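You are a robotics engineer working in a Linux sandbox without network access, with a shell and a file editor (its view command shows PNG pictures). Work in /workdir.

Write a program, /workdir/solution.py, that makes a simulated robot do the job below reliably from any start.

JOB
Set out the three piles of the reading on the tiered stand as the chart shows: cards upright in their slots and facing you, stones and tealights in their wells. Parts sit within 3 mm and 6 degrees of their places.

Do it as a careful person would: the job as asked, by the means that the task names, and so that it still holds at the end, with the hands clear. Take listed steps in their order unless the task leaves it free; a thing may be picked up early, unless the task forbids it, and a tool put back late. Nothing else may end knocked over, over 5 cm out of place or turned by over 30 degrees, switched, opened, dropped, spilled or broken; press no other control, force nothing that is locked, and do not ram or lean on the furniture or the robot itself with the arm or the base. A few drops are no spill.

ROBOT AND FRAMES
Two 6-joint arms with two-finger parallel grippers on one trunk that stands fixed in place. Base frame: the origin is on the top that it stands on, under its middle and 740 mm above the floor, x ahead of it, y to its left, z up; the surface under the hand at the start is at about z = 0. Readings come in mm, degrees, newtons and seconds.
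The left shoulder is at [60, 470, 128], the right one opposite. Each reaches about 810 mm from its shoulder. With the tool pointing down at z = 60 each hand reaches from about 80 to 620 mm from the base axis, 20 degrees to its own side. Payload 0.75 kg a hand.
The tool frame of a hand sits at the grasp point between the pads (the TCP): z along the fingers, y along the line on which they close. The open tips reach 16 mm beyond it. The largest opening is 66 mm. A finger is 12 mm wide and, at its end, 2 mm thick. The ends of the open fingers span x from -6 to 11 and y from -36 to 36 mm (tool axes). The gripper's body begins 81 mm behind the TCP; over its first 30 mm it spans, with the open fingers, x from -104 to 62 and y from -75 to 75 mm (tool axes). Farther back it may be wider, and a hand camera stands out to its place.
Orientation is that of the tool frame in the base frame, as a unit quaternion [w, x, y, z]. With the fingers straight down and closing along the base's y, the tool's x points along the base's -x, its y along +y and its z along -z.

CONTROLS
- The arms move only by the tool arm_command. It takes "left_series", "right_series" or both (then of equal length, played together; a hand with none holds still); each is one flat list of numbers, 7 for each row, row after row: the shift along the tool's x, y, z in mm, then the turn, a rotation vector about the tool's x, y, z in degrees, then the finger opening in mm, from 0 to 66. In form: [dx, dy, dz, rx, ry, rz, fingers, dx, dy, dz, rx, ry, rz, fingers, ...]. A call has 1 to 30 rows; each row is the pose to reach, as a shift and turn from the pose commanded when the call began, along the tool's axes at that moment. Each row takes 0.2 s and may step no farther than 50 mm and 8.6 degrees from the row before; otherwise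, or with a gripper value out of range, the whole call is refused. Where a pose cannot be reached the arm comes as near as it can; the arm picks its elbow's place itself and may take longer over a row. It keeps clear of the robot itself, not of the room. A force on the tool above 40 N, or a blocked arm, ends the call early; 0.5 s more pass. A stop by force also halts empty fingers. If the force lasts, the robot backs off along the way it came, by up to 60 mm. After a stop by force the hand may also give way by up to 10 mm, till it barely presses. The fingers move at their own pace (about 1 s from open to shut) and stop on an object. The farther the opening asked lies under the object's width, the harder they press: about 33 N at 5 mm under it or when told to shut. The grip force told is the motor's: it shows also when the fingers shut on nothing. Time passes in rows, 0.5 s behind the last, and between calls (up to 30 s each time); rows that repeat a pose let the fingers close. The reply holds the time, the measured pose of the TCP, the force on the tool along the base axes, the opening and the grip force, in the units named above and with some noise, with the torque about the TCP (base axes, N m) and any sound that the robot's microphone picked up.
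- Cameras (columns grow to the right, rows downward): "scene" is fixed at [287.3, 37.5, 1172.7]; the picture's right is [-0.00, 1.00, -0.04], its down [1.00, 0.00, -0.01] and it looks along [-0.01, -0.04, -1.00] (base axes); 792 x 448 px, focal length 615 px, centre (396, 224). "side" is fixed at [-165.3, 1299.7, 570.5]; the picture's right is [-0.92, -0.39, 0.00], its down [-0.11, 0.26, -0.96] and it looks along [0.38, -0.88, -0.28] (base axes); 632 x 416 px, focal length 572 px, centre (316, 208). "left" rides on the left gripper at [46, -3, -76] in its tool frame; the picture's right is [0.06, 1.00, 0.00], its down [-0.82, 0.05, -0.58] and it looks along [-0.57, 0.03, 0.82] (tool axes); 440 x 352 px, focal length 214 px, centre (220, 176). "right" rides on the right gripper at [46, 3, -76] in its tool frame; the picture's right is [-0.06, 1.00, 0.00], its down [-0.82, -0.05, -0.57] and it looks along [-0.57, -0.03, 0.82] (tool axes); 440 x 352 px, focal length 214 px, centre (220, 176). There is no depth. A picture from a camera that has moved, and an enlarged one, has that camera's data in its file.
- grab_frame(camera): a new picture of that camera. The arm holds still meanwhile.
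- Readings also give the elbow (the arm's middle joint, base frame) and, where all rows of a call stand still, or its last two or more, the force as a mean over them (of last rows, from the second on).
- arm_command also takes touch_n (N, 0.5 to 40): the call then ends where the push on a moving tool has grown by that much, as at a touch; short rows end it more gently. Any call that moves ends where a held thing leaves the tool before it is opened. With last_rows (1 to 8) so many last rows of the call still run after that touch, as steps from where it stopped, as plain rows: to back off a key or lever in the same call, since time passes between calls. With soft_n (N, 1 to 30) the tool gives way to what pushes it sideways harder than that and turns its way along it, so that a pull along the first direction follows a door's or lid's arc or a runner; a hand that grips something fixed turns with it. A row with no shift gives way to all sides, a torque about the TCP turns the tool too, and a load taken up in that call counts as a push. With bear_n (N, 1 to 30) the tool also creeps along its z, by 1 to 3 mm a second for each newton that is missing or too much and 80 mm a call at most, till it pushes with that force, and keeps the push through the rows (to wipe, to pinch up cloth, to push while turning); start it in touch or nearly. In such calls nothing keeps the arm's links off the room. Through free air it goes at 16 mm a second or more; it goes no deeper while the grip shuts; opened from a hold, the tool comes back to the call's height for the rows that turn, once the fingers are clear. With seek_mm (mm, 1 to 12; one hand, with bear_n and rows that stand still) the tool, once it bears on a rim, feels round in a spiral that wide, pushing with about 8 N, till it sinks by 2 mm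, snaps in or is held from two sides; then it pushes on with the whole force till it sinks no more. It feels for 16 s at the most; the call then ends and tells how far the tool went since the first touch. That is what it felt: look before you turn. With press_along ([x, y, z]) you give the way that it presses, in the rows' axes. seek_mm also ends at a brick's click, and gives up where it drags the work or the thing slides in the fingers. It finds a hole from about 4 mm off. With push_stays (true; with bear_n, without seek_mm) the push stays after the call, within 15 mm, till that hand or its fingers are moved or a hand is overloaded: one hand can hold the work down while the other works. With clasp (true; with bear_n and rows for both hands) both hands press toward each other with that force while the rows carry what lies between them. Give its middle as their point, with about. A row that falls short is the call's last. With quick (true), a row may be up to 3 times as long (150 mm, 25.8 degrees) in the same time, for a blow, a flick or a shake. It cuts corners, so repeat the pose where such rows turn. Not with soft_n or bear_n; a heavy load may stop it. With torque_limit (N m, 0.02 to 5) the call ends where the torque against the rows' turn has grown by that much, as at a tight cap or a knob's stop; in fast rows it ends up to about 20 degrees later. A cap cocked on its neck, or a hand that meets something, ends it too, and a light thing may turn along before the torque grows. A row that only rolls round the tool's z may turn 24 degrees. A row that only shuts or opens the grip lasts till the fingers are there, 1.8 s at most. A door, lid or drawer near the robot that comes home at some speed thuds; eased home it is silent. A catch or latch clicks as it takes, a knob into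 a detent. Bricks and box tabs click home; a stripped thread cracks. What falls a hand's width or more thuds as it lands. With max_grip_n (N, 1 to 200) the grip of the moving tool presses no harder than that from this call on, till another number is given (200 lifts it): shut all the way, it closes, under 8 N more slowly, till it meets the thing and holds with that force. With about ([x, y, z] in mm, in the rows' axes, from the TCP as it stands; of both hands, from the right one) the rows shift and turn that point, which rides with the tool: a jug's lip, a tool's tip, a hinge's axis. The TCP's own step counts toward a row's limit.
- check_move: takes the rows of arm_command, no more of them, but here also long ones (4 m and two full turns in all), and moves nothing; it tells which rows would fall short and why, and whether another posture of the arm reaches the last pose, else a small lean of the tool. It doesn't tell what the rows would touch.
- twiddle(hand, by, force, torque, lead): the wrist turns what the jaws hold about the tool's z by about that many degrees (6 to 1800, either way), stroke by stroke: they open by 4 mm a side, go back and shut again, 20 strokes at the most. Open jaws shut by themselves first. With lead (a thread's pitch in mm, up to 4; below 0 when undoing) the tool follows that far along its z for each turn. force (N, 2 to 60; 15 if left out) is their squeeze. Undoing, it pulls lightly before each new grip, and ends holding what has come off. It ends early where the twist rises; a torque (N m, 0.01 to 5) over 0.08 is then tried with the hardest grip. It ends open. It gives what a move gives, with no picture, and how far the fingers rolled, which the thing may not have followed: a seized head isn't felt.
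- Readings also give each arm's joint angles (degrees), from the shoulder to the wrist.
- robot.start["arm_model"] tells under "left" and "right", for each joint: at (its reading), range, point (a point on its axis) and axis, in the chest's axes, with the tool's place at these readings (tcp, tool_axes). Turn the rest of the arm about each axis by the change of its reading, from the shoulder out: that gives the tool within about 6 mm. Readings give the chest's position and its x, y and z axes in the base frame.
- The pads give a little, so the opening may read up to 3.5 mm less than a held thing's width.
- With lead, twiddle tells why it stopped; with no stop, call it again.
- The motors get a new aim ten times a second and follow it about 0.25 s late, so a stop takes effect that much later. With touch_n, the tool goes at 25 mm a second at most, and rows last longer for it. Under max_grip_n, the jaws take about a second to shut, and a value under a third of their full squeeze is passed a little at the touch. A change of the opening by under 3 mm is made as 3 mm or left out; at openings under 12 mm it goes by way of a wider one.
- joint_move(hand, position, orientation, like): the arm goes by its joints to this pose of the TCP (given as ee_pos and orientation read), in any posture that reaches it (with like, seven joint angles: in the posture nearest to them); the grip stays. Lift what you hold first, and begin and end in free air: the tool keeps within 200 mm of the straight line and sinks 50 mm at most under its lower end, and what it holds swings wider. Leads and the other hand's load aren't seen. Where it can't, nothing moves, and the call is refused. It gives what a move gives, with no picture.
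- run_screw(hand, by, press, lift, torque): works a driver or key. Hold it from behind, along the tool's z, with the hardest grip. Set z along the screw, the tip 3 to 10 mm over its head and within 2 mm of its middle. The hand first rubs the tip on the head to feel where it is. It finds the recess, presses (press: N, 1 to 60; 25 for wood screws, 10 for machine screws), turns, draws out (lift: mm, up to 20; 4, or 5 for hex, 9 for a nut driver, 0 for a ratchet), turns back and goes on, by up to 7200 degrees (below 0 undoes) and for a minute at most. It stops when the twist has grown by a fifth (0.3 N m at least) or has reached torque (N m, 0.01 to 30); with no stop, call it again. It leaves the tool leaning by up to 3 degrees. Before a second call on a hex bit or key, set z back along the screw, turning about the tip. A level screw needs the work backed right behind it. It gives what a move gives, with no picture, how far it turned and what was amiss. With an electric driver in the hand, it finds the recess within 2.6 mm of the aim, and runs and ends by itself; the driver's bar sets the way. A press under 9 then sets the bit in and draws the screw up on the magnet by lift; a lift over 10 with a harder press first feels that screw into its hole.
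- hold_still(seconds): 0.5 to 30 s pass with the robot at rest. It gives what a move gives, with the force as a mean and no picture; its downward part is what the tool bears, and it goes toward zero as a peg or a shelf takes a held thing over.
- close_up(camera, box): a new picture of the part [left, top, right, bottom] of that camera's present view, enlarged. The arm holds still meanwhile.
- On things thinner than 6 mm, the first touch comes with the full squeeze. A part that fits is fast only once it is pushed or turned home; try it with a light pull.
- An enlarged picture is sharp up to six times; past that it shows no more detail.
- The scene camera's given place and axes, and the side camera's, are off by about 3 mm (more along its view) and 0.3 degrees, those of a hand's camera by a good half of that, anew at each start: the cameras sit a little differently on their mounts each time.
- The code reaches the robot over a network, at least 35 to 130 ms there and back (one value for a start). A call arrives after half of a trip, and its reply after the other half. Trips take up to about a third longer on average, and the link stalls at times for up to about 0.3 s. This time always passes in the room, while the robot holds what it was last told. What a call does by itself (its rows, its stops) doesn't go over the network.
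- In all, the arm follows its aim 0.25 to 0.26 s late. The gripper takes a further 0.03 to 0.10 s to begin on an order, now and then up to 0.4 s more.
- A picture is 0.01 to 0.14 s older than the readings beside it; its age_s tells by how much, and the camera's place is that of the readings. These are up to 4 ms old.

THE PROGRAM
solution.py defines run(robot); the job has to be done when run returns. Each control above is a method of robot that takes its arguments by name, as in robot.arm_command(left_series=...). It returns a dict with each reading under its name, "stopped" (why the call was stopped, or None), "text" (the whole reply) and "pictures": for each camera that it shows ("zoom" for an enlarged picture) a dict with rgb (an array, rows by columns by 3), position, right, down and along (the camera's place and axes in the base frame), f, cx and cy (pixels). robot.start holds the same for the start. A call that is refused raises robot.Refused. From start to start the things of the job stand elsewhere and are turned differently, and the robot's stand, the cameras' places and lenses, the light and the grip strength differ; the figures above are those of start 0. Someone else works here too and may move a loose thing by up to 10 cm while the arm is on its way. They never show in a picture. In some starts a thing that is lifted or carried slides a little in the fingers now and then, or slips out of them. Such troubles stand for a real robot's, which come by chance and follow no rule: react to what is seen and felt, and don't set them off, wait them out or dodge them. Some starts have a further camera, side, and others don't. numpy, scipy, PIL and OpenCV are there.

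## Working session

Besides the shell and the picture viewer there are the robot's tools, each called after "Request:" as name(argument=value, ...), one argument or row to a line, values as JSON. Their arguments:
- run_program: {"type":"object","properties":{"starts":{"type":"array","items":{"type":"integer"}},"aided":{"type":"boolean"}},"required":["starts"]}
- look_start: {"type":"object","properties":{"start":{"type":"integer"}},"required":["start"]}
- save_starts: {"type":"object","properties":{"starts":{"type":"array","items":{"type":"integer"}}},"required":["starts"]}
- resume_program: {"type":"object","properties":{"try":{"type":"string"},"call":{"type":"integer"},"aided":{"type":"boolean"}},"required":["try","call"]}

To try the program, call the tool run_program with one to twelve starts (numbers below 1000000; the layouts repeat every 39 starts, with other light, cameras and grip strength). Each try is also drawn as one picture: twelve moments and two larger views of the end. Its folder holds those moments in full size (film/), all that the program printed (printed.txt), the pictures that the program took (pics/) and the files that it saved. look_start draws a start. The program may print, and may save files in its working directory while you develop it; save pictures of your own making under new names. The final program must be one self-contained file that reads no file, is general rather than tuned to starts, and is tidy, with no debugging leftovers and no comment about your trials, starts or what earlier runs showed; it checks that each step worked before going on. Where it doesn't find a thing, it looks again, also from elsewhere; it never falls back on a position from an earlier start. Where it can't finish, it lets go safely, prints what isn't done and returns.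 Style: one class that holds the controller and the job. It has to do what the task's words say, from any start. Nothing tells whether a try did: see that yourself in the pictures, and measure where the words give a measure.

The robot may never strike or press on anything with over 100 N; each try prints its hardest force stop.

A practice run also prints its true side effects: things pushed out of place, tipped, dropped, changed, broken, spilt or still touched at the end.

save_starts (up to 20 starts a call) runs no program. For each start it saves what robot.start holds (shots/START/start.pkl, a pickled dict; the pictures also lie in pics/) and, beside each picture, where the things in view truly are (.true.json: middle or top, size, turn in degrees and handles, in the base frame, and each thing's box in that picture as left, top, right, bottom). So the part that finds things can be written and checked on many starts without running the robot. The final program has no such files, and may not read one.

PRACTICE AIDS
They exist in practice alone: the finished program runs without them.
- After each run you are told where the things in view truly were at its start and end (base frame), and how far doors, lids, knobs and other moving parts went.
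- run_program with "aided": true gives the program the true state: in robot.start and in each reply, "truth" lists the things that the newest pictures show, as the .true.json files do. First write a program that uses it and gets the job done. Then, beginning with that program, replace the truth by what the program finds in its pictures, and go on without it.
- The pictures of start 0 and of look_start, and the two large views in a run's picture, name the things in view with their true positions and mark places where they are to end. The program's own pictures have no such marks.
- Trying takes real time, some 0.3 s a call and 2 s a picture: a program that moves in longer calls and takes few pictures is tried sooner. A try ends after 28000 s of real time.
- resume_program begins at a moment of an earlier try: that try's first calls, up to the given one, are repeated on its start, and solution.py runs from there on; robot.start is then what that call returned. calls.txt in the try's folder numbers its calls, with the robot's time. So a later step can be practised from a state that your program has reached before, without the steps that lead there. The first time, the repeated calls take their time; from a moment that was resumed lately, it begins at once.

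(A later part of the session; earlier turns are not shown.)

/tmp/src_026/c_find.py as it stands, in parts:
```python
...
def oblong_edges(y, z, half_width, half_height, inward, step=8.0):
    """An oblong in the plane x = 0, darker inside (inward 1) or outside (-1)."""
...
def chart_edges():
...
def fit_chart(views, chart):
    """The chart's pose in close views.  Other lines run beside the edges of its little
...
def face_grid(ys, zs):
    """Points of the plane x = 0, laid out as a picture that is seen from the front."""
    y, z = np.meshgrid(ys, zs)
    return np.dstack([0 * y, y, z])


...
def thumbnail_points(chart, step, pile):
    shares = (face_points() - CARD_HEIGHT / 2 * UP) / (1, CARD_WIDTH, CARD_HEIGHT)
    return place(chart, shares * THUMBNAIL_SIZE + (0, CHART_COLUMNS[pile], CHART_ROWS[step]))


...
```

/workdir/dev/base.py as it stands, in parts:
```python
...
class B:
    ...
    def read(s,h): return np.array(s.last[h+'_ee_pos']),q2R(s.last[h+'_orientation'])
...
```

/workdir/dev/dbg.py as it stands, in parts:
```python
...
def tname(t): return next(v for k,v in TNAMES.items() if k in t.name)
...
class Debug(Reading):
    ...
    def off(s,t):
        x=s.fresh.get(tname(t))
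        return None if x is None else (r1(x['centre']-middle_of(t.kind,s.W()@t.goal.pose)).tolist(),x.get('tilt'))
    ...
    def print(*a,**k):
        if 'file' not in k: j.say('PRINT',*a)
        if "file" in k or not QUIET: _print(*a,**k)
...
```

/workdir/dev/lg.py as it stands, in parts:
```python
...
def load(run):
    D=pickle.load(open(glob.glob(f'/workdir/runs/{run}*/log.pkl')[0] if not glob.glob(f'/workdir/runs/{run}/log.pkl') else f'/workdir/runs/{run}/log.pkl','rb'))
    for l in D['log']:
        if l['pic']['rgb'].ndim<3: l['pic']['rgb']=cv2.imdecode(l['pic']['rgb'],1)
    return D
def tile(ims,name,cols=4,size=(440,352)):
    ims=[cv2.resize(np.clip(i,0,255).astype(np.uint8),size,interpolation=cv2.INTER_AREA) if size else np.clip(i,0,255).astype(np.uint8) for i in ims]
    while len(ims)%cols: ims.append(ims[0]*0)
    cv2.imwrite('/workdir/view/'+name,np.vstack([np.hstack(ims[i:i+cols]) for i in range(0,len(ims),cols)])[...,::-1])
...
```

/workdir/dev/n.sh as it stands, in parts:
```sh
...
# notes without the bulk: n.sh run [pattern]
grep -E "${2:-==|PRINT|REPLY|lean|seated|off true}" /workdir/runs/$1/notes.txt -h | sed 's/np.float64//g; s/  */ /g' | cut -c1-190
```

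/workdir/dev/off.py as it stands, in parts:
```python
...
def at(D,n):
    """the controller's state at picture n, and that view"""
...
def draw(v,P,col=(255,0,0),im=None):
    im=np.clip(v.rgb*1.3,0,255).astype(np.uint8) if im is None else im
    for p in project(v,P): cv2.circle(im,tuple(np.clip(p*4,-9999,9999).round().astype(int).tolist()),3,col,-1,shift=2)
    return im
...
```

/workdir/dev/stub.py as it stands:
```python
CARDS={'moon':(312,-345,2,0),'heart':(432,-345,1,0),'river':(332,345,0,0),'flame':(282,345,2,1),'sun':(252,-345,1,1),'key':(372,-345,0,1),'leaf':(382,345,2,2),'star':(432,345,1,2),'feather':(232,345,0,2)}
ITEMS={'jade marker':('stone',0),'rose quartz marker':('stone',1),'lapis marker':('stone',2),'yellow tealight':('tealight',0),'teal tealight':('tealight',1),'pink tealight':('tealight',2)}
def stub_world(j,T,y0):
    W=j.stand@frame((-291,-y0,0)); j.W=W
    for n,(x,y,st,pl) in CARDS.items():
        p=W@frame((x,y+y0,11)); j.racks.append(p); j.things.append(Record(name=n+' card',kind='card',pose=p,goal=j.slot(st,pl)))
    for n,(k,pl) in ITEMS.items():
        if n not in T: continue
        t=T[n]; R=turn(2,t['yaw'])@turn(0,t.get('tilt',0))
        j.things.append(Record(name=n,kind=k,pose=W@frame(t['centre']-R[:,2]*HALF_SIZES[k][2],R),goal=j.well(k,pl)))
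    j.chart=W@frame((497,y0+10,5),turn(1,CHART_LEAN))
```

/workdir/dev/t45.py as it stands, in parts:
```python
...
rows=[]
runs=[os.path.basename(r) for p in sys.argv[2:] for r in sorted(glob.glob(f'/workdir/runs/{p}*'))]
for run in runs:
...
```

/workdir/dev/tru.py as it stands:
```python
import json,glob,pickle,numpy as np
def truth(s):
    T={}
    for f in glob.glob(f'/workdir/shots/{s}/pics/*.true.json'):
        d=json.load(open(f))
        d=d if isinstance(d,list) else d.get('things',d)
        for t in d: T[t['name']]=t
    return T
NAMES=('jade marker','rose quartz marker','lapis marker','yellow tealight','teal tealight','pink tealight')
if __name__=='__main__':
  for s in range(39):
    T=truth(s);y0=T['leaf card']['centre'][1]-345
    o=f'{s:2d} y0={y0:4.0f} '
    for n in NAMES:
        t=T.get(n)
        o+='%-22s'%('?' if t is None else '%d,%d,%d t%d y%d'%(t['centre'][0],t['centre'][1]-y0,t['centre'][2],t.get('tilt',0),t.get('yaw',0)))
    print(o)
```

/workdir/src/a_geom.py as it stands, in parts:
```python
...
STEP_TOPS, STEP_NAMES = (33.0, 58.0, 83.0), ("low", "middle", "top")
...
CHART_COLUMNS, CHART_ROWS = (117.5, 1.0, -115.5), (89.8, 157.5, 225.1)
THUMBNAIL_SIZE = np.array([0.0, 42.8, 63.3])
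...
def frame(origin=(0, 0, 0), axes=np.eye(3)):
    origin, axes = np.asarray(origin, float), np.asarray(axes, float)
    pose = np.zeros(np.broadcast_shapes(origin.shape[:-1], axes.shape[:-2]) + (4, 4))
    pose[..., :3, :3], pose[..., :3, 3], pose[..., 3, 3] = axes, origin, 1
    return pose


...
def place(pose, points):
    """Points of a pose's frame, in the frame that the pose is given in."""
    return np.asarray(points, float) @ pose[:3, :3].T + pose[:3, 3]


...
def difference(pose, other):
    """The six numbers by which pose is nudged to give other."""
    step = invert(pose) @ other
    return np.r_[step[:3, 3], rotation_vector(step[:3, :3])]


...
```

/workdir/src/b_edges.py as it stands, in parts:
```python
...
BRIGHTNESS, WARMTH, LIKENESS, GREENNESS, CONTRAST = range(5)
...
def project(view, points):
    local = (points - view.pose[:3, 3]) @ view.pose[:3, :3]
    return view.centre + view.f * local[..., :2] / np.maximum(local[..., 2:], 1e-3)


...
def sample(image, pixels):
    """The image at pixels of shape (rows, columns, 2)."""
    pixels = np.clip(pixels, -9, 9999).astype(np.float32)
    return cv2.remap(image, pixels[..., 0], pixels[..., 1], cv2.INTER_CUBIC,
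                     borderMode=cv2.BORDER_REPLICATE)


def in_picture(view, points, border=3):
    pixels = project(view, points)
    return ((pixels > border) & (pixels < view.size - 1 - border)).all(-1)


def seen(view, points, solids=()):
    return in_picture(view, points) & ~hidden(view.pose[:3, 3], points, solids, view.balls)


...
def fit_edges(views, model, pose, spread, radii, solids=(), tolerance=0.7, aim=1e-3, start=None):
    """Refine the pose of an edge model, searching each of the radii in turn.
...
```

```bash
cd /workdir && sed -n 1,150p src/c_find.py
```

```text
# --------------------------------------------------------------------------
# The chart and the cards

def oblong_edges(y, z, half_width, half_height, inward, step=8.0):
    """An oblong in the plane x = 0, darker inside (inward 1) or outside (-1)."""
    corners = [(0, y + a * half_width, z + b * half_height)
               for a, b in ((-1, -1), (1, -1), (1, 1), (-1, 1))]
    sides = zip(corners, corners[1:] + corners[:1])
    return [edge(a, b, inward * unit((0, y, z) - np.add(a, b) / 2), BRIGHTNESS, step)
            for a, b in sides]


def chart_edges():
    edges = oblong_edges(0, CHART_HEIGHT / 2, CHART_WIDTH / 2, CHART_HEIGHT / 2, -1)
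    del edges[2]
    for y in CHART_COLUMNS:
        for z in CHART_ROWS:
            edges += oblong_edges(y, z, *THUMBNAIL_SIZE[1:] / 2, 1)
    return np.vstack(edges)


def find_chart(view, stand):
    """The pose of the chart, which leans somewhere behind the stand."""
    edges, best = chart_edges(), (-np.inf, None)
    for y in range(-160, 161, 40):
        for yaw in range(-12, 13, 2):
            pose = stand @ frame((225, y, 5), turn(2, yaw) @ turn(1, CHART_LEAN))
            score, shift = best_shift(view, moved_edges(pose, edges), (), 24)
            if score > best[0]:
                middle = place(pose, (0, 0, CHART_ROWS[0]))
                moved = on_level(view, project(view, middle) + shift, middle[2])
                best = score, shifted(pose, moved - middle)
    return fit_edges([view], edges, best[1], (8, 8, 8, 1, 1, 2), (4, 3, 2, 2), tolerance=1.0)


def fit_chart(views, chart):
    """The chart's pose in close views.  Other lines run beside the edges of its little
    cards, so the fit starts where there is most paper around them and least within."""
    edges, scores = chart_edges(), 0.0
    shifts = face_grid(*[np.arange(-7, 7.1, 0.5)] * 2).reshape(-1, 3)
    for view in views:
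        shown = edges[seen(view, place(chart, edges[:, :3])) & in_picture(
            view, place(chart, edges[:, :3]), 20)]
        for inward, weight in ((-1.5, 1.0), (1.5, -0.5)) if len(shown) else ():
            points = place(chart, shifts[:, None] + shown[:, :3] + inward * shown[:, 6:9])
            scores += weight * sample(view.tones[..., BRIGHTNESS], project(view, points)).sum(1)
    return fit_edges(views, edges, chart, (4, 4, 4, 0.3, 0.2, 0.2), (4, 3, 3), tolerance=1.2,
                     start=chart @ frame(shifts[np.argmax(scores)]))


def face_grid(ys, zs):
    """Points of the plane x = 0, laid out as a picture that is seen from the front."""
    y, z = np.meshgrid(ys, zs)
    return np.dstack([0 * y, y, z])


def face_points():
    """One point for each square millimetre of a card's face."""
    return face_grid(CARD_WIDTH / 2 - 0.5 - np.arange(CARD_WIDTH),
                     CARD_HEIGHT - 0.5 - np.arange(CARD_HEIGHT))


def thumbnail_points(chart, step, pile):
    shares = (face_points() - CARD_HEIGHT / 2 * UP) / (1, CARD_WIDTH, CARD_HEIGHT)
    return place(chart, shares * THUMBNAIL_SIZE + (0, CHART_COLUMNS[pile], CHART_ROWS[step]))


def colour_tones(rgb):
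    """Logarithmic brightness, redness and blueness."""
    red, green, blue = np.moveaxis(np.log(np.maximum(rgb, 0) + 4), -1, 0)
    return np.stack([(red + green + blue) / 3, red - green, blue - green], axis=-1)


def colours_at(view, points):
    return sample(view.rgb, project(view, points)[None])[0]


def hue(colours):
    """The typical redness and blueness of some colours."""
    return np.median(colour_tones(colours), axis=0)[1:]


def face_edges(face):
    """An edge model of the picture on a card, without the card's own outline."""
    tone = cv2.GaussianBlur(np.log(np.maximum(face.mean(2), 0) + 8), (0, 0), 0.8)
    slope = np.dstack([cv2.Sobel(tone, -1, 1, 0), cv2.Sobel(tone, -1, 0, 1)]) / 8
    strength, uphill = np.linalg.norm(slope, axis=2), unit(slope)
    pixels = np.dstack(np.meshgrid(np.arange(CARD_WIDTH), np.arange(CARD_HEIGHT)))
    before, after = (sample(strength, pixels + k * uphill) for k in (-1, 1))
    crest = (strength > np.maximum(before, after)) & (strength > 0.025)
    offset = (before - after) / np.minimum(2 * (before + after - 2 * strength), -1e-9)
    downhill = np.dstack([0 * strength, uphill])
    middle = CARD_HEIGHT / 2 * UP
    points = (face_points() - offset[..., None] * downhill - middle) * PRINT_SCALE + middle
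    points[..., 0] = -HALF_SIZES["card"][0]
    edges = []
    for top in range(3, int(CARD_HEIGHT) - 7, 5):
        for left in range(3, int(CARD_WIDTH) - 7, 5):
            cell = (strength * crest)[top:top + 5, left:left + 5]
            at = tuple(np.unravel_index(cell.argmax(), cell.shape) + np.array([top, left]))
            if cell.any():
                edges.append([*points[at], *np.cross((1, 0, 0), downhill[at]), *downhill[at],
                              BRIGHTNESS])
    return np.array(edges)


def find_faces(view, faces, middle):
    """Likeness and pose of the best match for each face among the cards that stand in
    holders about a middle pose.  Only their heads show."""
    def shrunk(rgb):
        return cv2.GaussianBlur(colour_tones(rgb), (0, 0), 1.0)[::2, ::2].astype(np.float32)

    heads = [shrunk(face[1:38]) for face in faces]
    grid = face_grid(np.arange(180, -180, -1.0), np.arange(16, -54, -1.0))
    found = [(-1.0, None)] * len(faces)
    for yaw in range(-12, 13, 4):
        for x in range(-160, 181, 20):
            plane = middle @ frame((x, 0, RACK_FLOOR + CARD_HEIGHT), turn(2, yaw))
            points = place(plane, grid)
            picture = shrunk(sample(view.rgb, project(view, points)))
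            for i, head in enumerate(heads):
                _, score, _, (u, v) = cv2.minMaxLoc(
                    cv2.matchTemplate(picture, head, cv2.TM_CCOEFF_NORMED))
                match = points[2 * v, 2 * u + int(CARD_WIDTH / 2)]
                if score > found[i][0] and in_picture(view, match):
                    top = on_level(view, project(view, match), plane[2, 3] - 1.5)
                    found[i] = score, frame(top - (CARD_HEIGHT - 1.5) * UP, plane[:3, :3])
    return found


# --------------------------------------------------------------------------
# Cards that have fallen

def back_edges():
    """The back that all cards share: a gold frame and rosette on olive, in a pale rim."""
    half = np.array([CARD_WIDTH, CARD_HEIGHT]) / 2
    edges = oblong_edges(0, half[1], *(half - 0.9), 1, 6.0)
    for inward in (-1, 1):
        edges += oblong_edges(0, half[1], *(half - 7.6 - 0.7 * inward), inward, 6.0)
    for centre, step, side in product(range(0, 360, 30), (-42, -14, 14, 42), (-1, 1)):
        axes = turn(0, centre + step)
        point = half[1] * UP + 16.5 * turn(0, centre)[:, 1] + (16.5 + 0.6 * side) * axes[:, 1]
        edges.append([[*point, *axes[:, 2], *side * axes[:, 1], BRIGHTNESS]])
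    return np.vstack(edges)


def shows_face(view, pose):
    return place(invert(pose), view.pose[:3, 3])[0] < 0
```

```bash
cd /workdir && cat > dev/t47.py <<'E'
exec(open('/workdir/dev/off.py').read())
rows=[]
for run in sys.argv[1:]:
    D=load(run); rows.append(np.hstack([cv2.resize(np.clip(t['face']*1.2,0,255).astype(np.uint8),(130,190)) for t in D['things'] if t['kind']=='card']))
    print(run,[tname(Record(**t)) for t in D['things'] if t['kind']=='card'])
cv2.imwrite('view/m.png',np.vstack(rows)[...,::-1])
E
python3 dev/t47.py 027_start6 024_start11 027_start2 027_start30
```

```text
027_start6 ['river card', 'key card', 'sun card', 'flame card', 'feather card', 'star card', 'heart card', 'moon card', 'leaf card']
024_start11 ['river card', 'key card', 'sun card', 'flame card', 'feather card', 'star card', 'heart card', 'moon card', 'leaf card']
027_start2 ['river card', 'heart card', 'moon card', 'key card', 'sun card', 'flame card', 'feather card', 'star card', 'leaf card']
027_start30 ['river card', 'key card', 'sun card', 'flame card', 'feather card', 'star card', 'leaf card', 'heart card', 'moon card']
```

View /workdir/view/m.png

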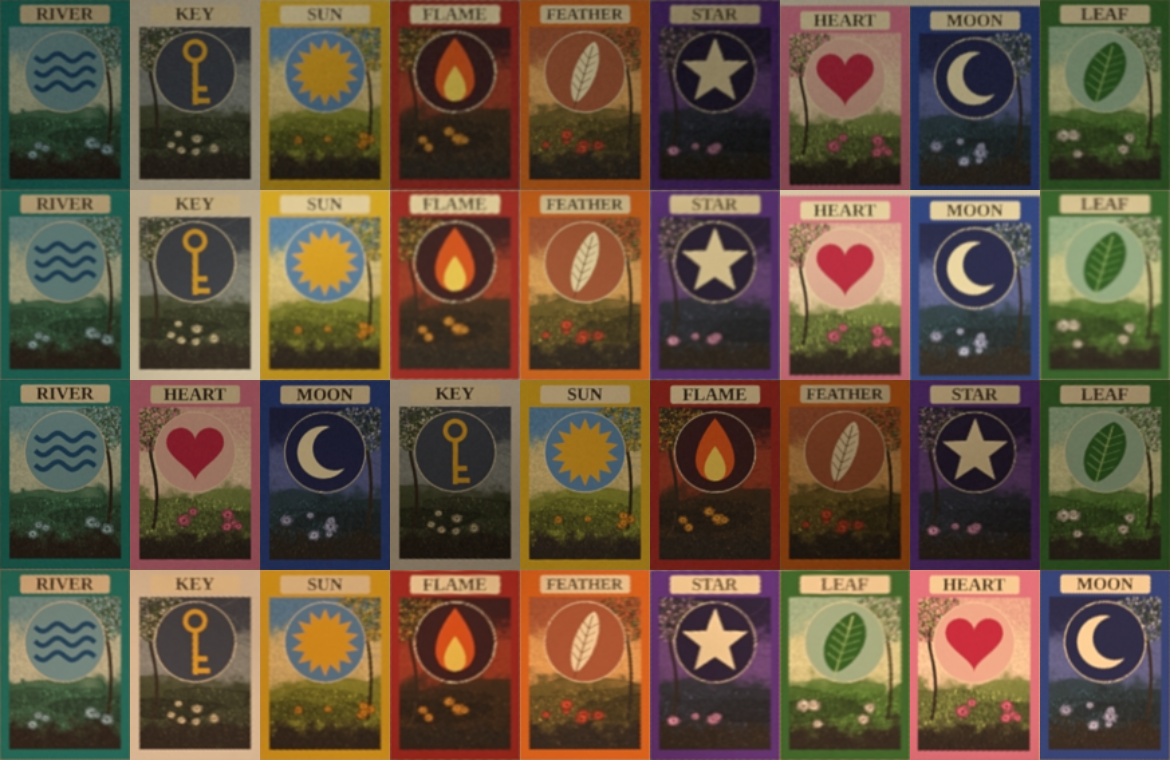

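```bash
cd /workdir && cat > dev/t48.py <<'E'
exec(open('/workdir/dev/off.py').read())
ims=[]
for run in sys.argv[1:]:
    D=load(run); L=D['log']
    idx=[n for n,l in enumerate(L) if not l['things'] and l['camera']!='scene' and l['pic']['f']>1.2*D['start']['pictures'][l['camera']]['f']]
    print(run,idx,[L[n]['call'] for n in idx])
    groups=[]
    for n in idx:
        if groups and groups[-1][-1]==n-1: groups[-1].append(n)
        else: groups.append([n])
    for g in groups[1:]:
        vs=[at(D,n)[1] for n in g]; chart=L[g[0]]['chart']
        fit=fit_chart(vs,chart); print(g,fit.count,round(fit.share,2),difference(chart,fit.pose))
        for v in vs:
            im=draw(v,place(chart,chart_edges()[:,:3]),(0,0,255)); ims.append(draw(v,place(fit.pose,chart_edges()[:,:3]),im=im))
tile(ims,'m.png',2,(660,528))
E
python3 dev/t48.py 027_start6 024_start11
```

```text
027_start6 [11, 12, 13, 14, 15, 16, 18, 19, 21, 22] [31, 32, 33, 34, 35, 36, 39, 40, 44, 45]
[18, 19] 82 0.65 [-0.77  0.3   1.44 -0.   -0.03  0.08]
[21, 22] 129 0.9 [ 1.25  0.12 -0.6   0.03 -0.22  0.09]
024_start11 [11, 12, 13, 14, 15, 16, 18, 19, 21, 22] [31, 32, 33, 34, 35, 36, 39, 40, 43, 44]
[18, 19] 83 0.66 [-0.71 -0.21  1.54 -0.08 -0.04  0.08]
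[21, 22] 142 0.92 [ 1.31  0.71 -0.59  0.05 -0.25 -0.  ]
```

View /workdir/view/m.png

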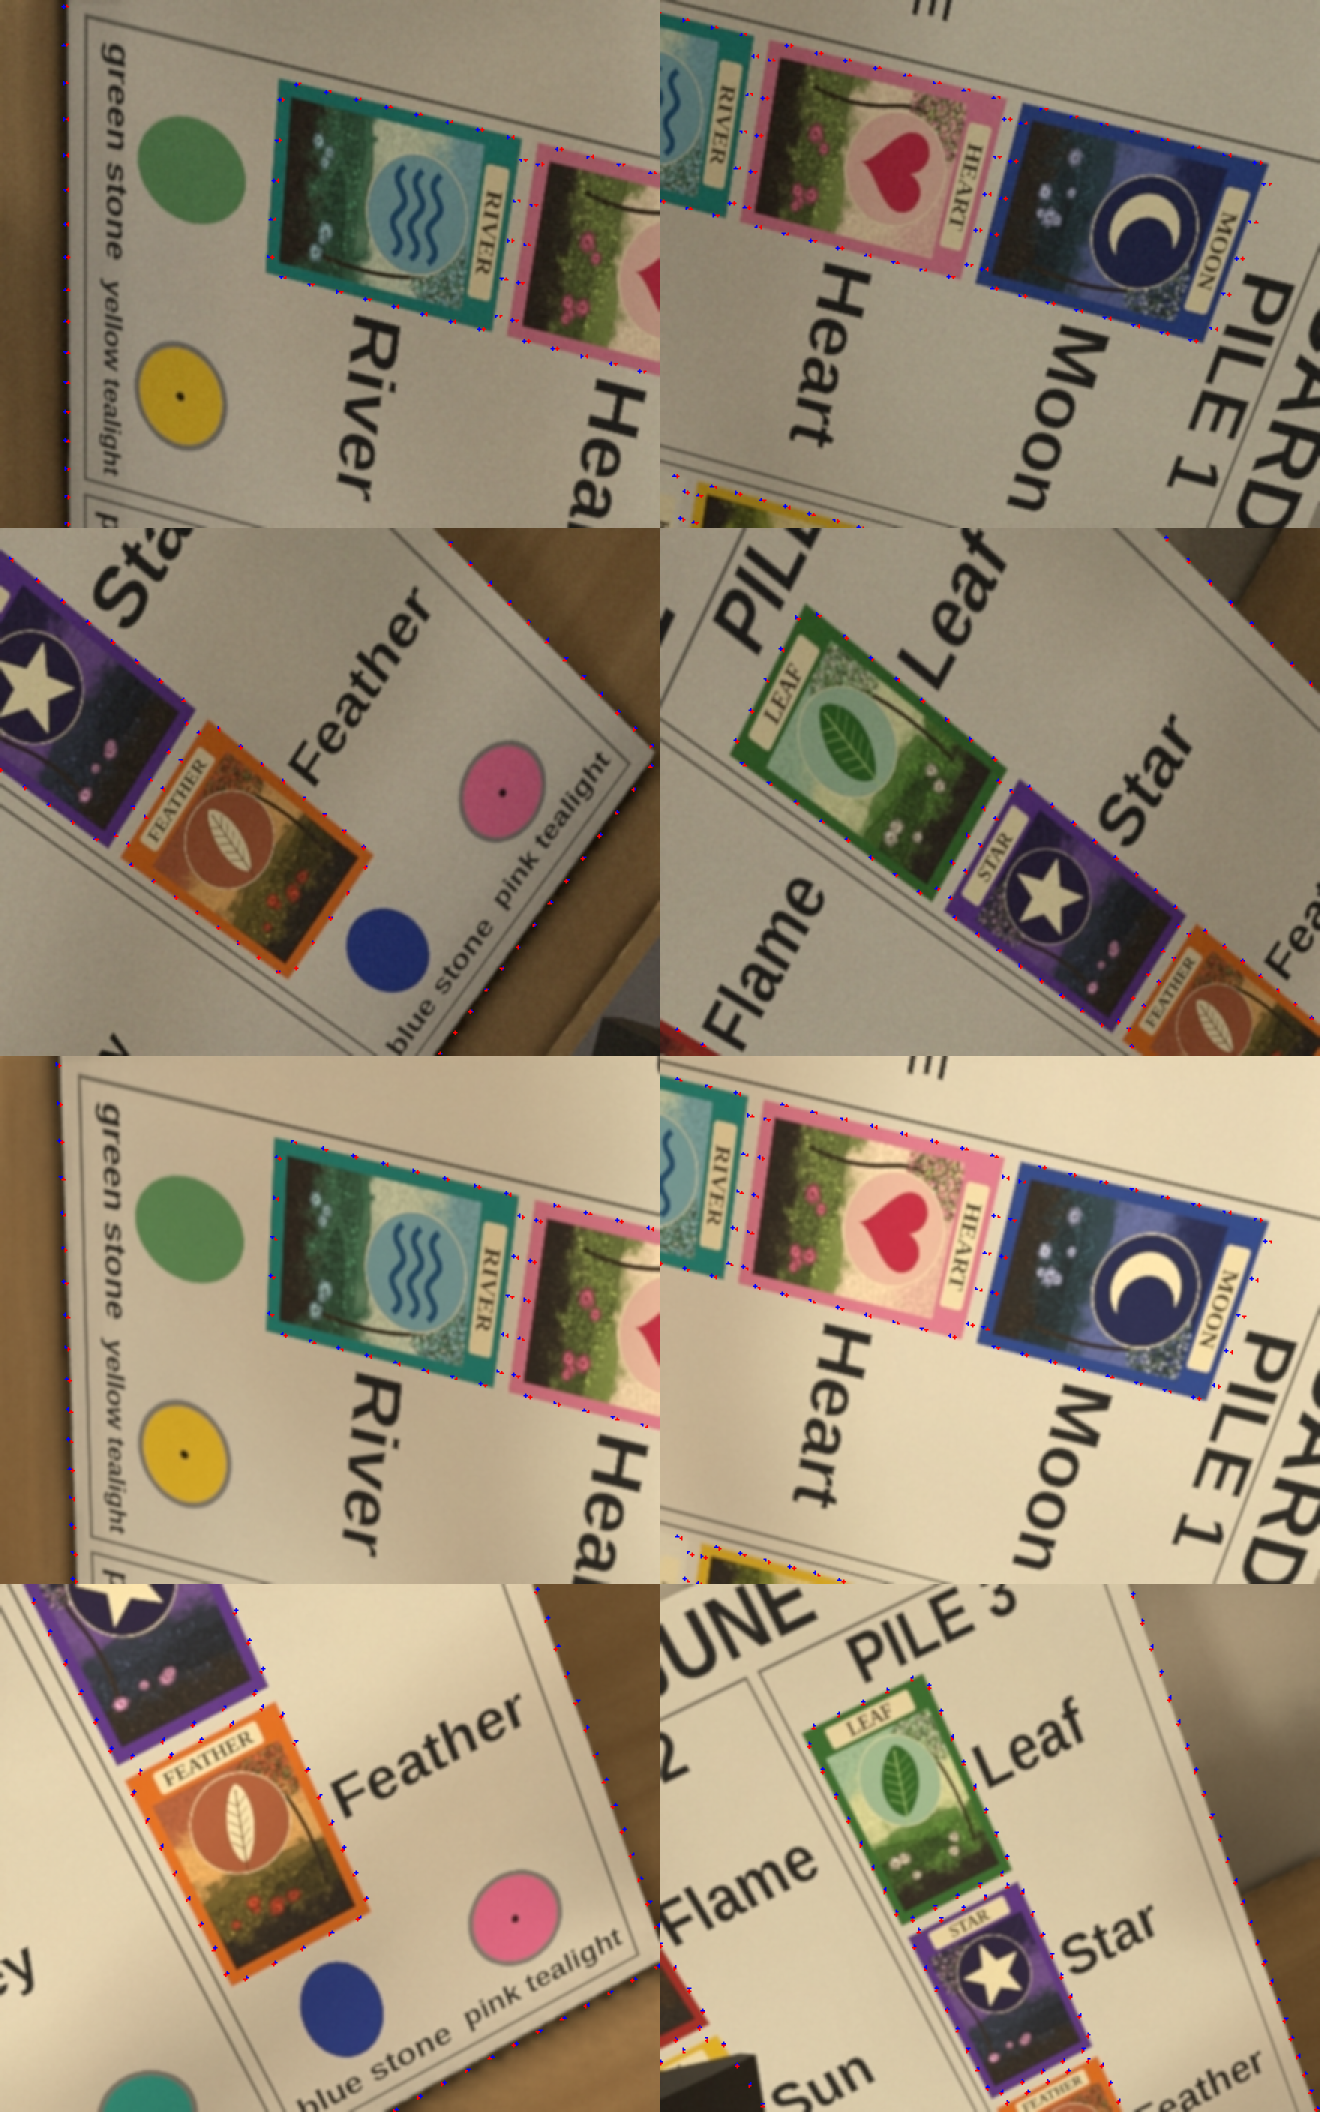

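```bash
cd /workdir && cat > dev/t49.py <<'E'
exec(open('/workdir/dev/off.py').read())
import os
old=fit_chart
def new(views, chart):
    edges, scores = chart_edges(), 0.0
    shifts = face_grid(*[np.arange(-7, 7.1, 0.5)] * 2).reshape(-1, 3)
    for view in views:
        points = place(chart, edges[:, :3])
        shown = edges[seen(view, points) & in_picture(view, points, 20)]
        if len(shown):
            outer, inner = [sample(view.tones[..., BRIGHTNESS], project(view, place(
                chart, shifts[:, None] + shown[:, :3] + inward * shown[:, 6:9])))
                for inward in (-0.8, 0.8)]
            scores += np.clip(outer - inner, -0.15, 0.15).sum(1)
    return fit_edges(views, edges, chart, (4, 4, 4, 0.3, 0.2, 0.2), (4, 3, 3), tolerance=1.2,
                     start=chart @ frame(shifts[np.argmax(scores)]))
def g(f): return cv2.GaussianBlur(np.log(f.clip(0).mean(2)+8),(0,0),0.8).astype(np.float32)
ref={}
for t in load('027_start2')['things']:
    if t['kind']=='card': ref[STEP_NAMES.index(t['name'].split()[1]),int(t['name'][-1])-1]=g(t['face'])
def off(face,key):
    m=cv2.matchTemplate(g(face),ref[key][10:-10,10:-10],cv2.TM_CCOEFF_NORMED); v,u=np.unravel_index(m.argmax(),m.shape)
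    if min(u,v)==0 or max(u,v)==20: return np.array([9,9.])
    s=lambda a,b,c:0.5*(a-c)/(a-2*b+c)
    return np.array([u-10+s(*m[v,u-1:u+2]),v-10+s(*m[v-1:v+2,u])])
out=[]
for run in [os.path.basename(r) for p in sys.argv[2:] for r in sorted(glob.glob(f'/workdir/runs/{p}*'))]:
    try: D=load(run)
    except Exception: continue
    L=D['log']
    idx=[n for n,l in enumerate(L) if not l['things'] and l['camera']!='scene' and l['pic']['f']>1.2*D['start']['pictures'][l['camera']]['f']]
    groups=[]
    for n in idx:
        if groups and groups[-1][-1]==n-1: groups[-1].append(n)
        else: groups.append([n])
    for gr in groups:
        vs=[at(D,n)[1] for n in gr]; chart=L[gr[0]]['chart']; res=[]
        for f in (old,new):
            fit=f(vs,chart); e=[]
            for v in vs:
                for key in ref:
                    P=thumbnail_points(fit.pose,*key)
                    if seen(v,P[::14,::12].reshape(-1,3)).all(): e.append(np.abs(off(sample(v.rgb,project(v,P)),key)).max())
            res+=[fit.share,max(e,default=0)]
        out.append((run,len(gr),*res))
pickle.dump(out,open(sys.argv[1],'wb'))
E
(python3 dev/t49.py /tmp/c1.pkl 021_ 022_ 023_ > /tmp/g1.txt 2>&1 &) ; python3 dev/t49.py /tmp/c2.pkl 024_ 025_ 026_ 027_ ; sleep 15; cat /tmp/g1.txt
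python3 - <<'E'
import pickle,numpy as np
R=pickle.load(open('/tmp/c1.pkl','rb'))+pickle.load(open('/tmp/c2.pkl','rb'))
A=np.array([r[2:] for r in R]); print(len(R)); print(np.percentile(A,[0,5,50,95,100],axis=0).round(2))
for r in R:
    if r[3]>1.0 or r[5]>1.0 or r[4]<0.75: print(r[:2],np.round(r[2:],2))
E
```

```text
145
[[0.42 0.01 0.46 0.02]
 [0.79 0.15 0.81 0.14]
 [0.88 0.4  0.85 0.33]
 [0.97 1.53 0.94 1.03]
 [0.99 7.86 1.   8.15]]
('021_start2', 6) [0.79 1.61 0.79 1.61]
('021_start3', 2) [0.95 1.02 0.84 0.34]
('021_start5', 2) [0.91 1.26 0.81 0.18]
('021_start6', 2) [0.65 4.63 0.85 0.22]
('021_start8', 2) [0.92 1.33 0.84 0.61]
('021_start9', 2) [0.94 1.1  0.84 0.34]
('022_start12', 2) [0.92 1.2  0.93 1.21]
('022_start14', 2) [0.88 1.65 0.84 0.29]
('022_start16', 2) [0.89 1.17 0.81 0.44]
('022_start17', 2) [0.92 1.06 0.86 0.58]
('022_start19', 2) [0.91 1.15 0.84 0.17]
('023_start13', 2) [0.95 1.09 0.83 0.41]
('023_start14', 2) [0.95 1.34 0.84 0.18]
('023_start18', 2) [0.92 1.19 0.92 1.07]
('023_start21', 2) [0.92 1.02 0.84 0.22]
('023_start31', 6) [0.42 7.86 0.46 7.99]
('023_start31', 2) [0.91 1.23 0.92 1.23]
('023_start31', 2) [0.72 0.96 0.77 8.15]
('024_start11', 2) [0.66 4.41 0.83 0.16]
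('024_start17', 2) [0.91 1.1  0.92 1.06]
('024_start29', 2) [0.91 1.3  0.84 0.32]
('024_start36', 2) [0.87 1.58 0.82 0.91]
('024_start37', 2) [0.89 1.15 0.85 0.28]
('026_start13', 2) [0.95 1.03 0.84 0.38]
('026_start17', 2) [0.89 1.15 0.84 0.26]
('026_start21', 2) [0.9  1.15 0.84 0.21]
('026_start25', 2) [0.84 1.7  0.83 0.56]
('026_start5', 2) [0.84 1.15 0.85 0.14]
('026_start8', 2) [0.93 1.08 0.85 0.34]
('027_start19', 2) [0.91 1.13 0.84 1.18]
('027_start26', 2) [0.92 1.04 0.84 0.28]
('027_start33', 2) [0.91 1.29 0.84 0.51]
('027_start6', 2) [0.65 4.45 0.84 0.23]
```

```bash
cd /workdir && cat > dev/t48b.py <<'E'
exec(open('/workdir/dev/t49.py').read().split("out=[]")[0])
ims=[]
for run in sys.argv[1:]:
    D=load(run); L=D['log']
    idx=[n for n,l in enumerate(L) if not l['things'] and l['camera']!='scene' and l['pic']['f']>1.2*D['start']['pictures'][l['camera']]['f']]
    groups=[]
    for n in idx:
        if groups and groups[-1][-1]==n-1: groups[-1].append(n)
        else: groups.append([n])
    for gr in groups:
        vs=[at(D,n)[1] for n in gr]; chart=L[gr[0]]['chart']
        fit=new(vs,chart); print(gr,fit.count,round(fit.share,2),difference(chart,fit.pose))
        for v in vs:
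            im=draw(v,place(chart,chart_edges()[:,:3]),(0,0,255)); ims.append(draw(v,place(fit.pose,chart_edges()[:,:3]),im=im))
tile(ims,'m.png',4,(440,352))
E
python3 dev/t48b.py 023_start31
```

```text
[11, 12, 13, 14, 15, 16] 177 0.46 [ 0.8   3.52  0.17 -0.04 -0.09 -0.18]
[18, 19] 138 0.92 [ 1.89 -1.13  0.68 -0.21 -0.12 -0.12]
[21, 22] 110 0.77 [ 1.8   3.68 -0.33 -0.12 -0.23 -0.08]
[24, 25] 134 0.9 [ 2.15  0.61 -0.85  0.12 -0.17 -0.03]
```

View /workdir/view/m.png

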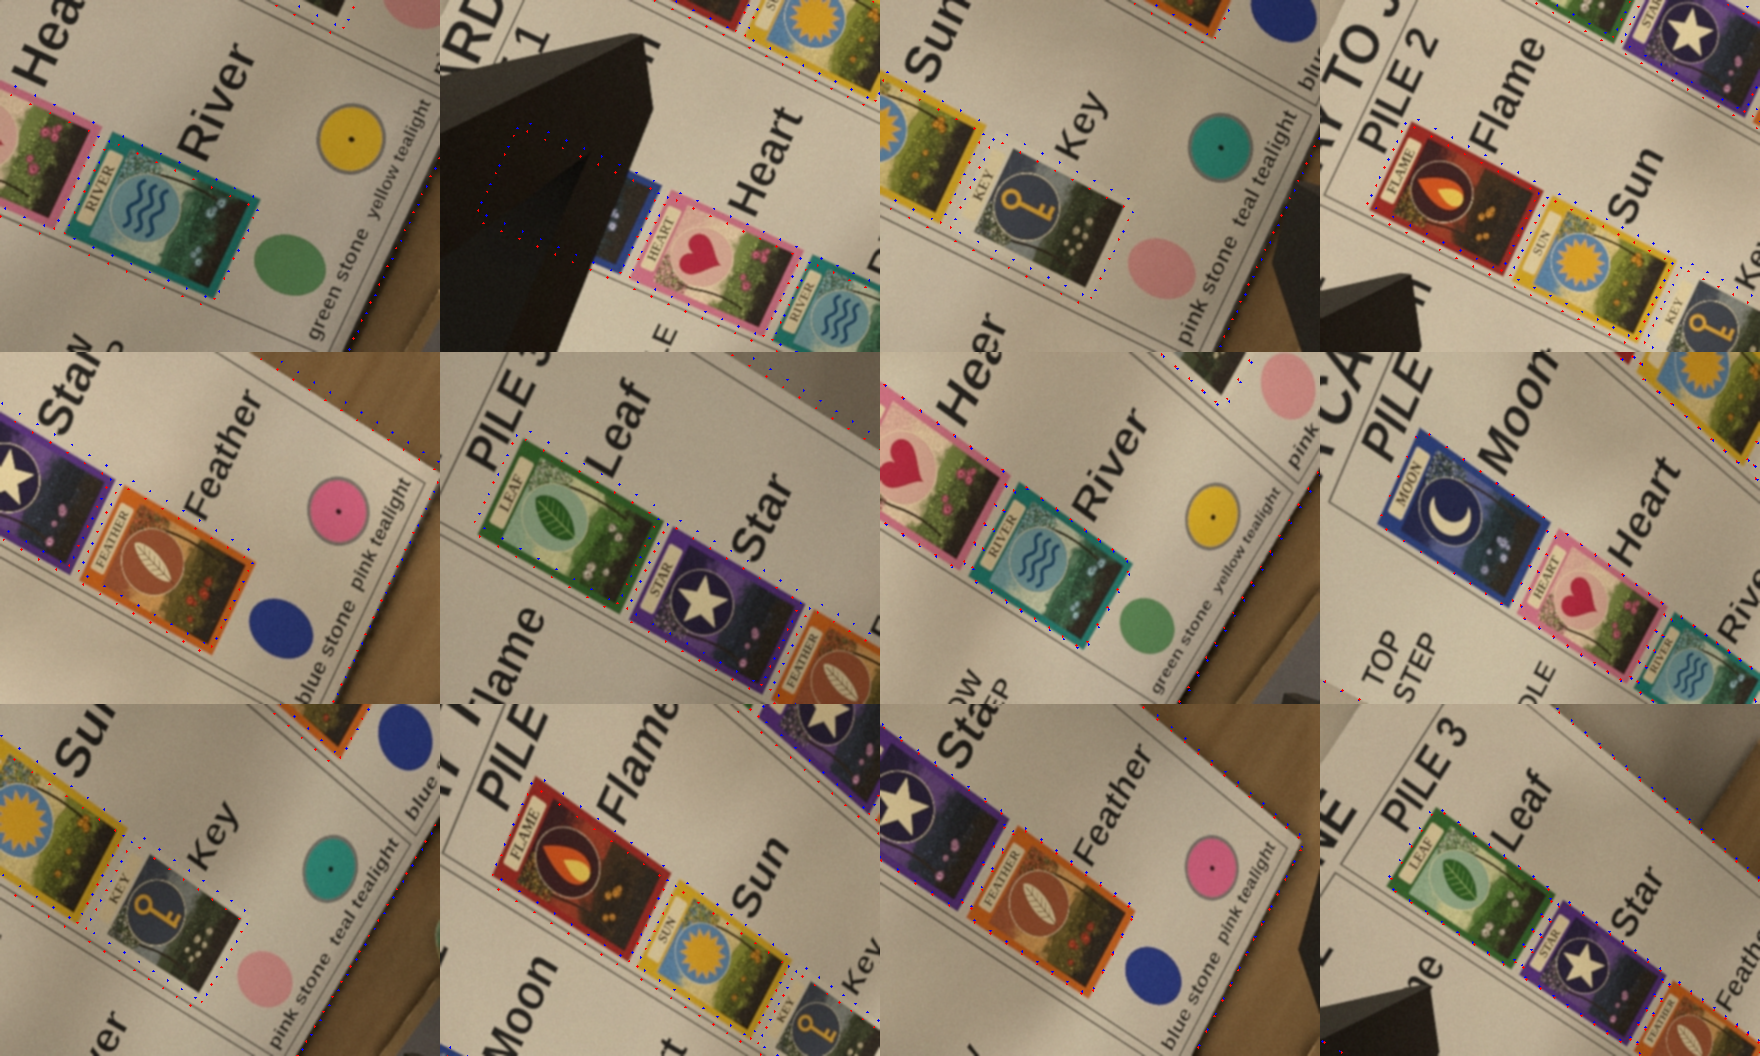

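```bash
cd /workdir && python3 - <<'E'
s=open('dev/t49.py').read()
i=s.index('old=fit_chart'); j=s.index('def g(f)')
s=s[:i]+'''
def thumbs():
    return np.vstack([side for y in CHART_COLUMNS for z in CHART_ROWS for side in oblong_edges(y, z, *THUMBNAIL_SIZE[1:] / 2, 1)])
def gen(views, chart, edges, spread):
    scores = 0.0
    shifts = face_grid(*[np.arange(-7, 7.1, 0.5)] * 2).reshape(-1, 3)
    for view in views:
        points = place(chart, edges[:, :3])
        shown = edges[seen(view, points) & in_picture(view, points, 20)]
        if len(shown):
            tones = np.array([sample(view.tones[..., BRIGHTNESS], project(view, place(
                chart, shifts[:, None] + shown[:, :3] + inward * shown[:, 6:9])))
                for inward in (-1.6, -0.7, 0.7, 1.6)])
            scores += np.clip(tones[:2].min(0) - tones[2:].max(0), -0.05, 0.15).sum(1)
    return fit_edges(views, edges, chart, spread, (4, 3, 3), tolerance=1.2,
                     start=chart @ frame(shifts[np.argmax(scores)]))
old=lambda v,c:gen(v,c,chart_edges(),(4, 4, 4, 0.3, 0.2, 0.2))
new=lambda v,c:gen(v,c,thumbs(),(4, 4, 4, 0.3, 0.2, 0.2))
'''+s[j:]
open('dev/t49.py','w').write(s)
E
(python3 dev/t49.py /tmp/c1.pkl 021_ 022_ 023_ > /tmp/g1.txt 2>&1 &) ; python3 dev/t49.py /tmp/c2.pkl 024_ 025_ 026_ 027_ ; sleep 15; cat /tmp/g1.txt
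cat > dev/t49b.py <<'E'
import pickle,numpy as np
R=pickle.load(open('/tmp/c1.pkl','rb'))+pickle.load(open('/tmp/c2.pkl','rb'))
A=np.array([r[2:] for r in R]); print(len(R)); print(np.percentile(A,[0,5,50,95,100],axis=0).round(2))
for r in R:
    if r[3]>1.0 or r[5]>1.0 or r[4]<0.7: print(r[:2],np.round(r[2:],2))
E
python3 dev/t49b.py
```

```text
145
[[0.34 0.02 0.46 0.08]
 [0.81 0.15 0.84 0.12]
 [0.85 0.34 0.94 0.3 ]
 [0.94 1.15 1.   0.56]
 [0.99 8.39 1.   4.54]]
('021_start2', 6) [0.79 1.61 0.79 1.35]
('022_start12', 2) [0.93 1.21 0.95 0.16]
('023_start18', 2) [0.92 1.07 0.95 0.17]
('023_start21', 2) [0.91 1.03 0.96 0.19]
('023_start31', 6) [0.34 8.39 0.46 4.54]
('023_start31', 2) [0.92 1.23 0.92 1.01]
('023_start31', 2) [0.72 0.96 0.69 0.26]
('024_start17', 2) [0.92 1.06 0.97 0.18]
('026_start25', 2) [0.86 1.69 0.94 0.56]
('026_start5', 2) [0.92 1.16 0.97 0.14]
('027_start19', 2) [0.84 1.18 0.94 0.22]
('027_start26', 2) [0.92 1.09 0.97 0.26]
('027_start33', 2) [0.92 1.29 0.95 0.52]
```

```bash
cd /workdir && sed -i 's/^old=lambda v,c:gen.*/old=lambda v,c:gen(v,c,thumbs(),(6, 6, 6, 0.8, 0.8, 0.8))/' dev/t49.py
(python3 dev/t49.py /tmp/c1.pkl 021_ 022_ 023_ > /tmp/g1.txt 2>&1 &) ; python3 dev/t49.py /tmp/c2.pkl 024_ 025_ 026_ 027_ ; sleep 15; cat /tmp/g1.txt; python3 dev/t49b.py
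```

```text
145
[[0.46 0.09 0.46 0.08]
 [0.85 0.14 0.84 0.12]
 [0.93 0.34 0.94 0.3 ]
 [1.   0.6  1.   0.56]
 [1.   6.3  1.   4.54]]
('021_start2', 6) [0.81 1.59 0.79 1.35]
('023_start31', 6) [0.46 6.3  0.46 4.54]
('023_start31', 2) [0.91 1.09 0.92 1.01]
('023_start31', 2) [0.68 0.42 0.69 0.26]
```

```bash
cd /workdir && sed 's/np.float64//g; s/  */ /g' runs/027_start10/notes.txt | grep -vE "steady|gauged|toss" | awk -F'[][ ]' '$2>=230' | grep -nE "==|PRINT|scene|REPLY|shut|lifted" | cut -c1-170 | head -70
```

```text
1:[230 t=381 p74] scene 502 0.99 [-0.0, -0.01, -0.0]
9:[251 t=409 p78] == DONE pink tealight [1.1 0.2 0.4] 0.3 true ([0.7, 0.9, 0.5], 0)
10:[251 t=409 p78] == plan moon card right 3.4 goal z [0.0, 0.77, -0.64] at [ 308.2 -335.6 82. ] off [ -61. -462.3 -56. ]
13:[257 t=422 p79] shut 0.0 32.0 idle 25.8
14:[260 t=425 p80] scene 470 0.99 [0.0, -0.0, 0.0]
15:[262 t=428 p80] == DROPPED at [ 324.9 -228.7 234.2]
19:[266 t=433 p80] PRINT dropped on purpose
20:[267 t=433 p81] scene 489 0.99 [-0.0, 0.01, -0.0]
26:[280 t=453 p86] fit lead moon card scene 311 0.88 err [ 1.7 0.7 -1.8] tilt 27.9/27
28:[285 t=478 p89] == NO PLAN moon card [ -20.7 -437.7 -48.6] 27.6 true ([-21.0, -438.0, -48.0], 27)
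29:[285 t=478 p89] == RESULT moon card False
30:[285 t=478 p89] == plan leaf card left 3.2 goal z [-0.0, -0.77, -0.64] at [379.4 353.1 82. ] off [ 10.7 462.3 -56. ]
33:[292 t=498 p90] shut 0.0 33.2 idle 25.1
34:[295 t=502 p91] scene 475 0.99 [-0.01, -0.0, 0.0]
44:[319 t=529 p96] == plan leaf card right 0.2 goal z [0.01, 0.17, -0.98] at [ 366.9 -108.7 137.7] off [-1.7 0.6 -0.3]
47:[325 t=547 p97] shut 0.0 32.5 idle 25.8
48:[328 t=550 p98] scene 418 0.99 [-0.01, -0.01, -0.0]
57:[351 t=576 p102] == plan leaf card right 0.2 goal z [0.01, 0.17, -0.98] at [ 368. -109.2 138. ] off [-0.6 0.1 0. ]
60:[357 t=590 p103] shut 0.0 32.1 idle 25.8
61:[360 t=593 p104] scene 437 1.0 [-0.01, -0.03, -0.0]
70:[384 t=619 p108] == DONE leaf card [ 0.4 -0.1 0.1] 0.5 true ([0.0, -1.0, 0.0], 0)
71:[384 t=619 p108] == plan heart card right 2.3 goal z [0.01, 0.64, -0.76] at [ 426.7 -335.4 82. ] off [ 99.6 -462.2 -31. ]
74:[390 t=633 p109] shut 0.0 32.3 idle 25.8
75:[393 t=636 p110] scene 438 0.99 [-0.02, -0.0, -0.0]
85:[426 t=674 p115] == plan heart card left 0.1 goal z [0.01, 0.0, -1.0] at [325.8 127.4 112.7] off [-1.3 0.6 -0.3]
88:[432 t=692 p116] shut 0.0 33.3 idle 25.1
89:[435 t=695 p117] scene 330 0.96 [-0.02, 0.06, -0.01]
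98:[461 t=722 p121] == DONE heart card [ 0. -0.6 -0.2] 0.5 true ([0.0, -0.1, -0.0], 0)
99:[461 t=722 p121] == plan star card left 2.2 goal z [0.0, -0.64, -0.77] at [429.2 352.9 81.9] off [102.6 462. -31. ]
102:[467 t=737 p122] shut 0.0 32.8 idle 25.1
103:[470 t=740 p123] scene 364 0.98 [-0.03, 0.03, 0.0]
113:[499 t=781 p128] == DONE star card [-1. -1.3 -0.2] 1.0 true ([-1.0, -1.0, 0.0], 1)
114:[499 t=781 p128] == plan feather card left 1.5 goal z [-0.0, -0.5, -0.87] at [229.9 353.4 82. ] off [-54.7 462.5 -6. ]
117:[505 t=795 p129] shut 0.0 32.8 idle 25.1
118:[508 t=798 p130] scene 335 0.99 [-0.03, 0.03, -0.0]
127:[534 t=829 p134] == plan feather card right 0.1 goal z [0.02, 0.0, -1.0] at [ 283.1 -109.8 87.6] off [-1.6 -0.8 -0.4]
130:[542 t=850 p135] shut 0.0 33.1 idle 25.8
131:[545 t=854 p136] scene 269 0.98 [-0.03, -0.01, 0.0]
140:[570 t=880 p140] == DONE feather card [1.1 1.1 0.4] 0.6 true ([0.0, 1.0, 0.0], 0)
141:[570 t=880 p140] == plan flame card left 1.0 goal z [-0.0, -0.5, -0.87] at [279.8 353.2 82. ] off [-89.1 344.5 -55.9]
144:[576 t=896 p141] shut 0.0 31.6 idle 25.1
145:[579 t=899 p142] scene 307 0.98 [-0.03, 0.07, 0.0]
146:[581 t=902 p142] == DROPPED at [280.1 359.4 330. ]
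150:[585 t=907 p142] PRINT dropped on purpose
151:[586 t=907 p143] scene 303 0.98 [-0.04, 0.02, 0.0]
156:[596 t=926 p148] fit lead flame card scene 333 0.88 err [-1.6 -1.4 7.2] tilt 24.5/24
158:[601 t=953 p151] == NO PLAN flame card [-55.3 344.4 -46. ] 24.6 true ([-56.0, 344.0, -46.0], 24)
159:[601 t=953 p151] == RESULT flame card False
160:[601 t=953 p151] == plan sun card right 0.5 goal z [0.01, 0.34, -0.94] at [ 248.8 -335.5 81.9] off [ -78. -344.3 -31.1]
163:[609 t=975 p152] shut 0.0 33.2 idle 25.8
164:[612 t=978 p153] scene 308 0.98 [-0.04, 0.02, 0.0]
173:[637 t=1010 p157] == plan sun card left 0.5 goal z [0.01, -0.34, -0.94] at [325.6 9.8 112.8] off [-1.3 0.9 -0.2]
176:[644 t=1030 p158] shut 0.0 32.8 idle 25.1
177:[647 t=1033 p159] scene 197 0.94 [-0.01, 0.08, 0.01]
186:[671 t=1058 p163] == DONE sun card [ 0.4 0.2 -0.2] 0.5 true ([0.0, 0.9, 0.0], 0)
187:[671 t=1058 p163] == plan key card right 36.6 goal z [-0.02, 0.5, -0.87] at [ 367.7 -335.6 81.9] off [ 82.8 -344.6 -6.1]
190:[676 t=1068 p165] PRINT the low card of pile 2 is not where it was
191:[677 t=1068 p166] scene 266 0.99 [-0.07, 0.06, -0.0]
195:[681 t=1075 p168] == plan key card right 6.6 goal z [-0.07, 0.17, -0.98] at [ 372.9 -335.1 81.7] off [ 88.1 -344.1 -6.3]
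199:[688 t=1091 p170] shut 0.0 33.3 idle 25.8
200:[691 t=1094 p171] scene 265 0.99 [-0.08, 0.02, -0.0]
209:[714 t=1125 p175] == DONE key card [ 0.4 1.9 -0.3] 0.4 true ([0.1, 1.0, 0.0], 0)
210:[714 t=1125 p175] == plan river card left 39.2 goal z [-0.0, -0.0, -1.0] at [329.4 353.1 82. ] off [ 44.3 226.2 -6. ]
213:[719 t=1136 p177] PRINT the low card of pile 1 is not where it was
214:[720 t=1136 p178] scene 241 0.99 [-0.08, 0.02, -0.0]
219:[730 t=1153 p183] fit lead river card scene 115 0.37 err [ 27. -463.6 84.1] tilt 2.8/5
221:[754 t=1357 p195] fit lead river card scene 132 0.42 err [ -15.4 -449.2 168.9] tilt 3.1/5
222:[792 t=1674 p215] PRINT the low card of pile 1 is not to be seen
223:[793 t=1674 p216] scene 176 0.95 [-0.1, 0.06, 0.01]
225:[815 t=1862 p228] fit lead river card scene 105 0.35 err [ 27.7 -463.9 78.8] tilt 1.6/5
```

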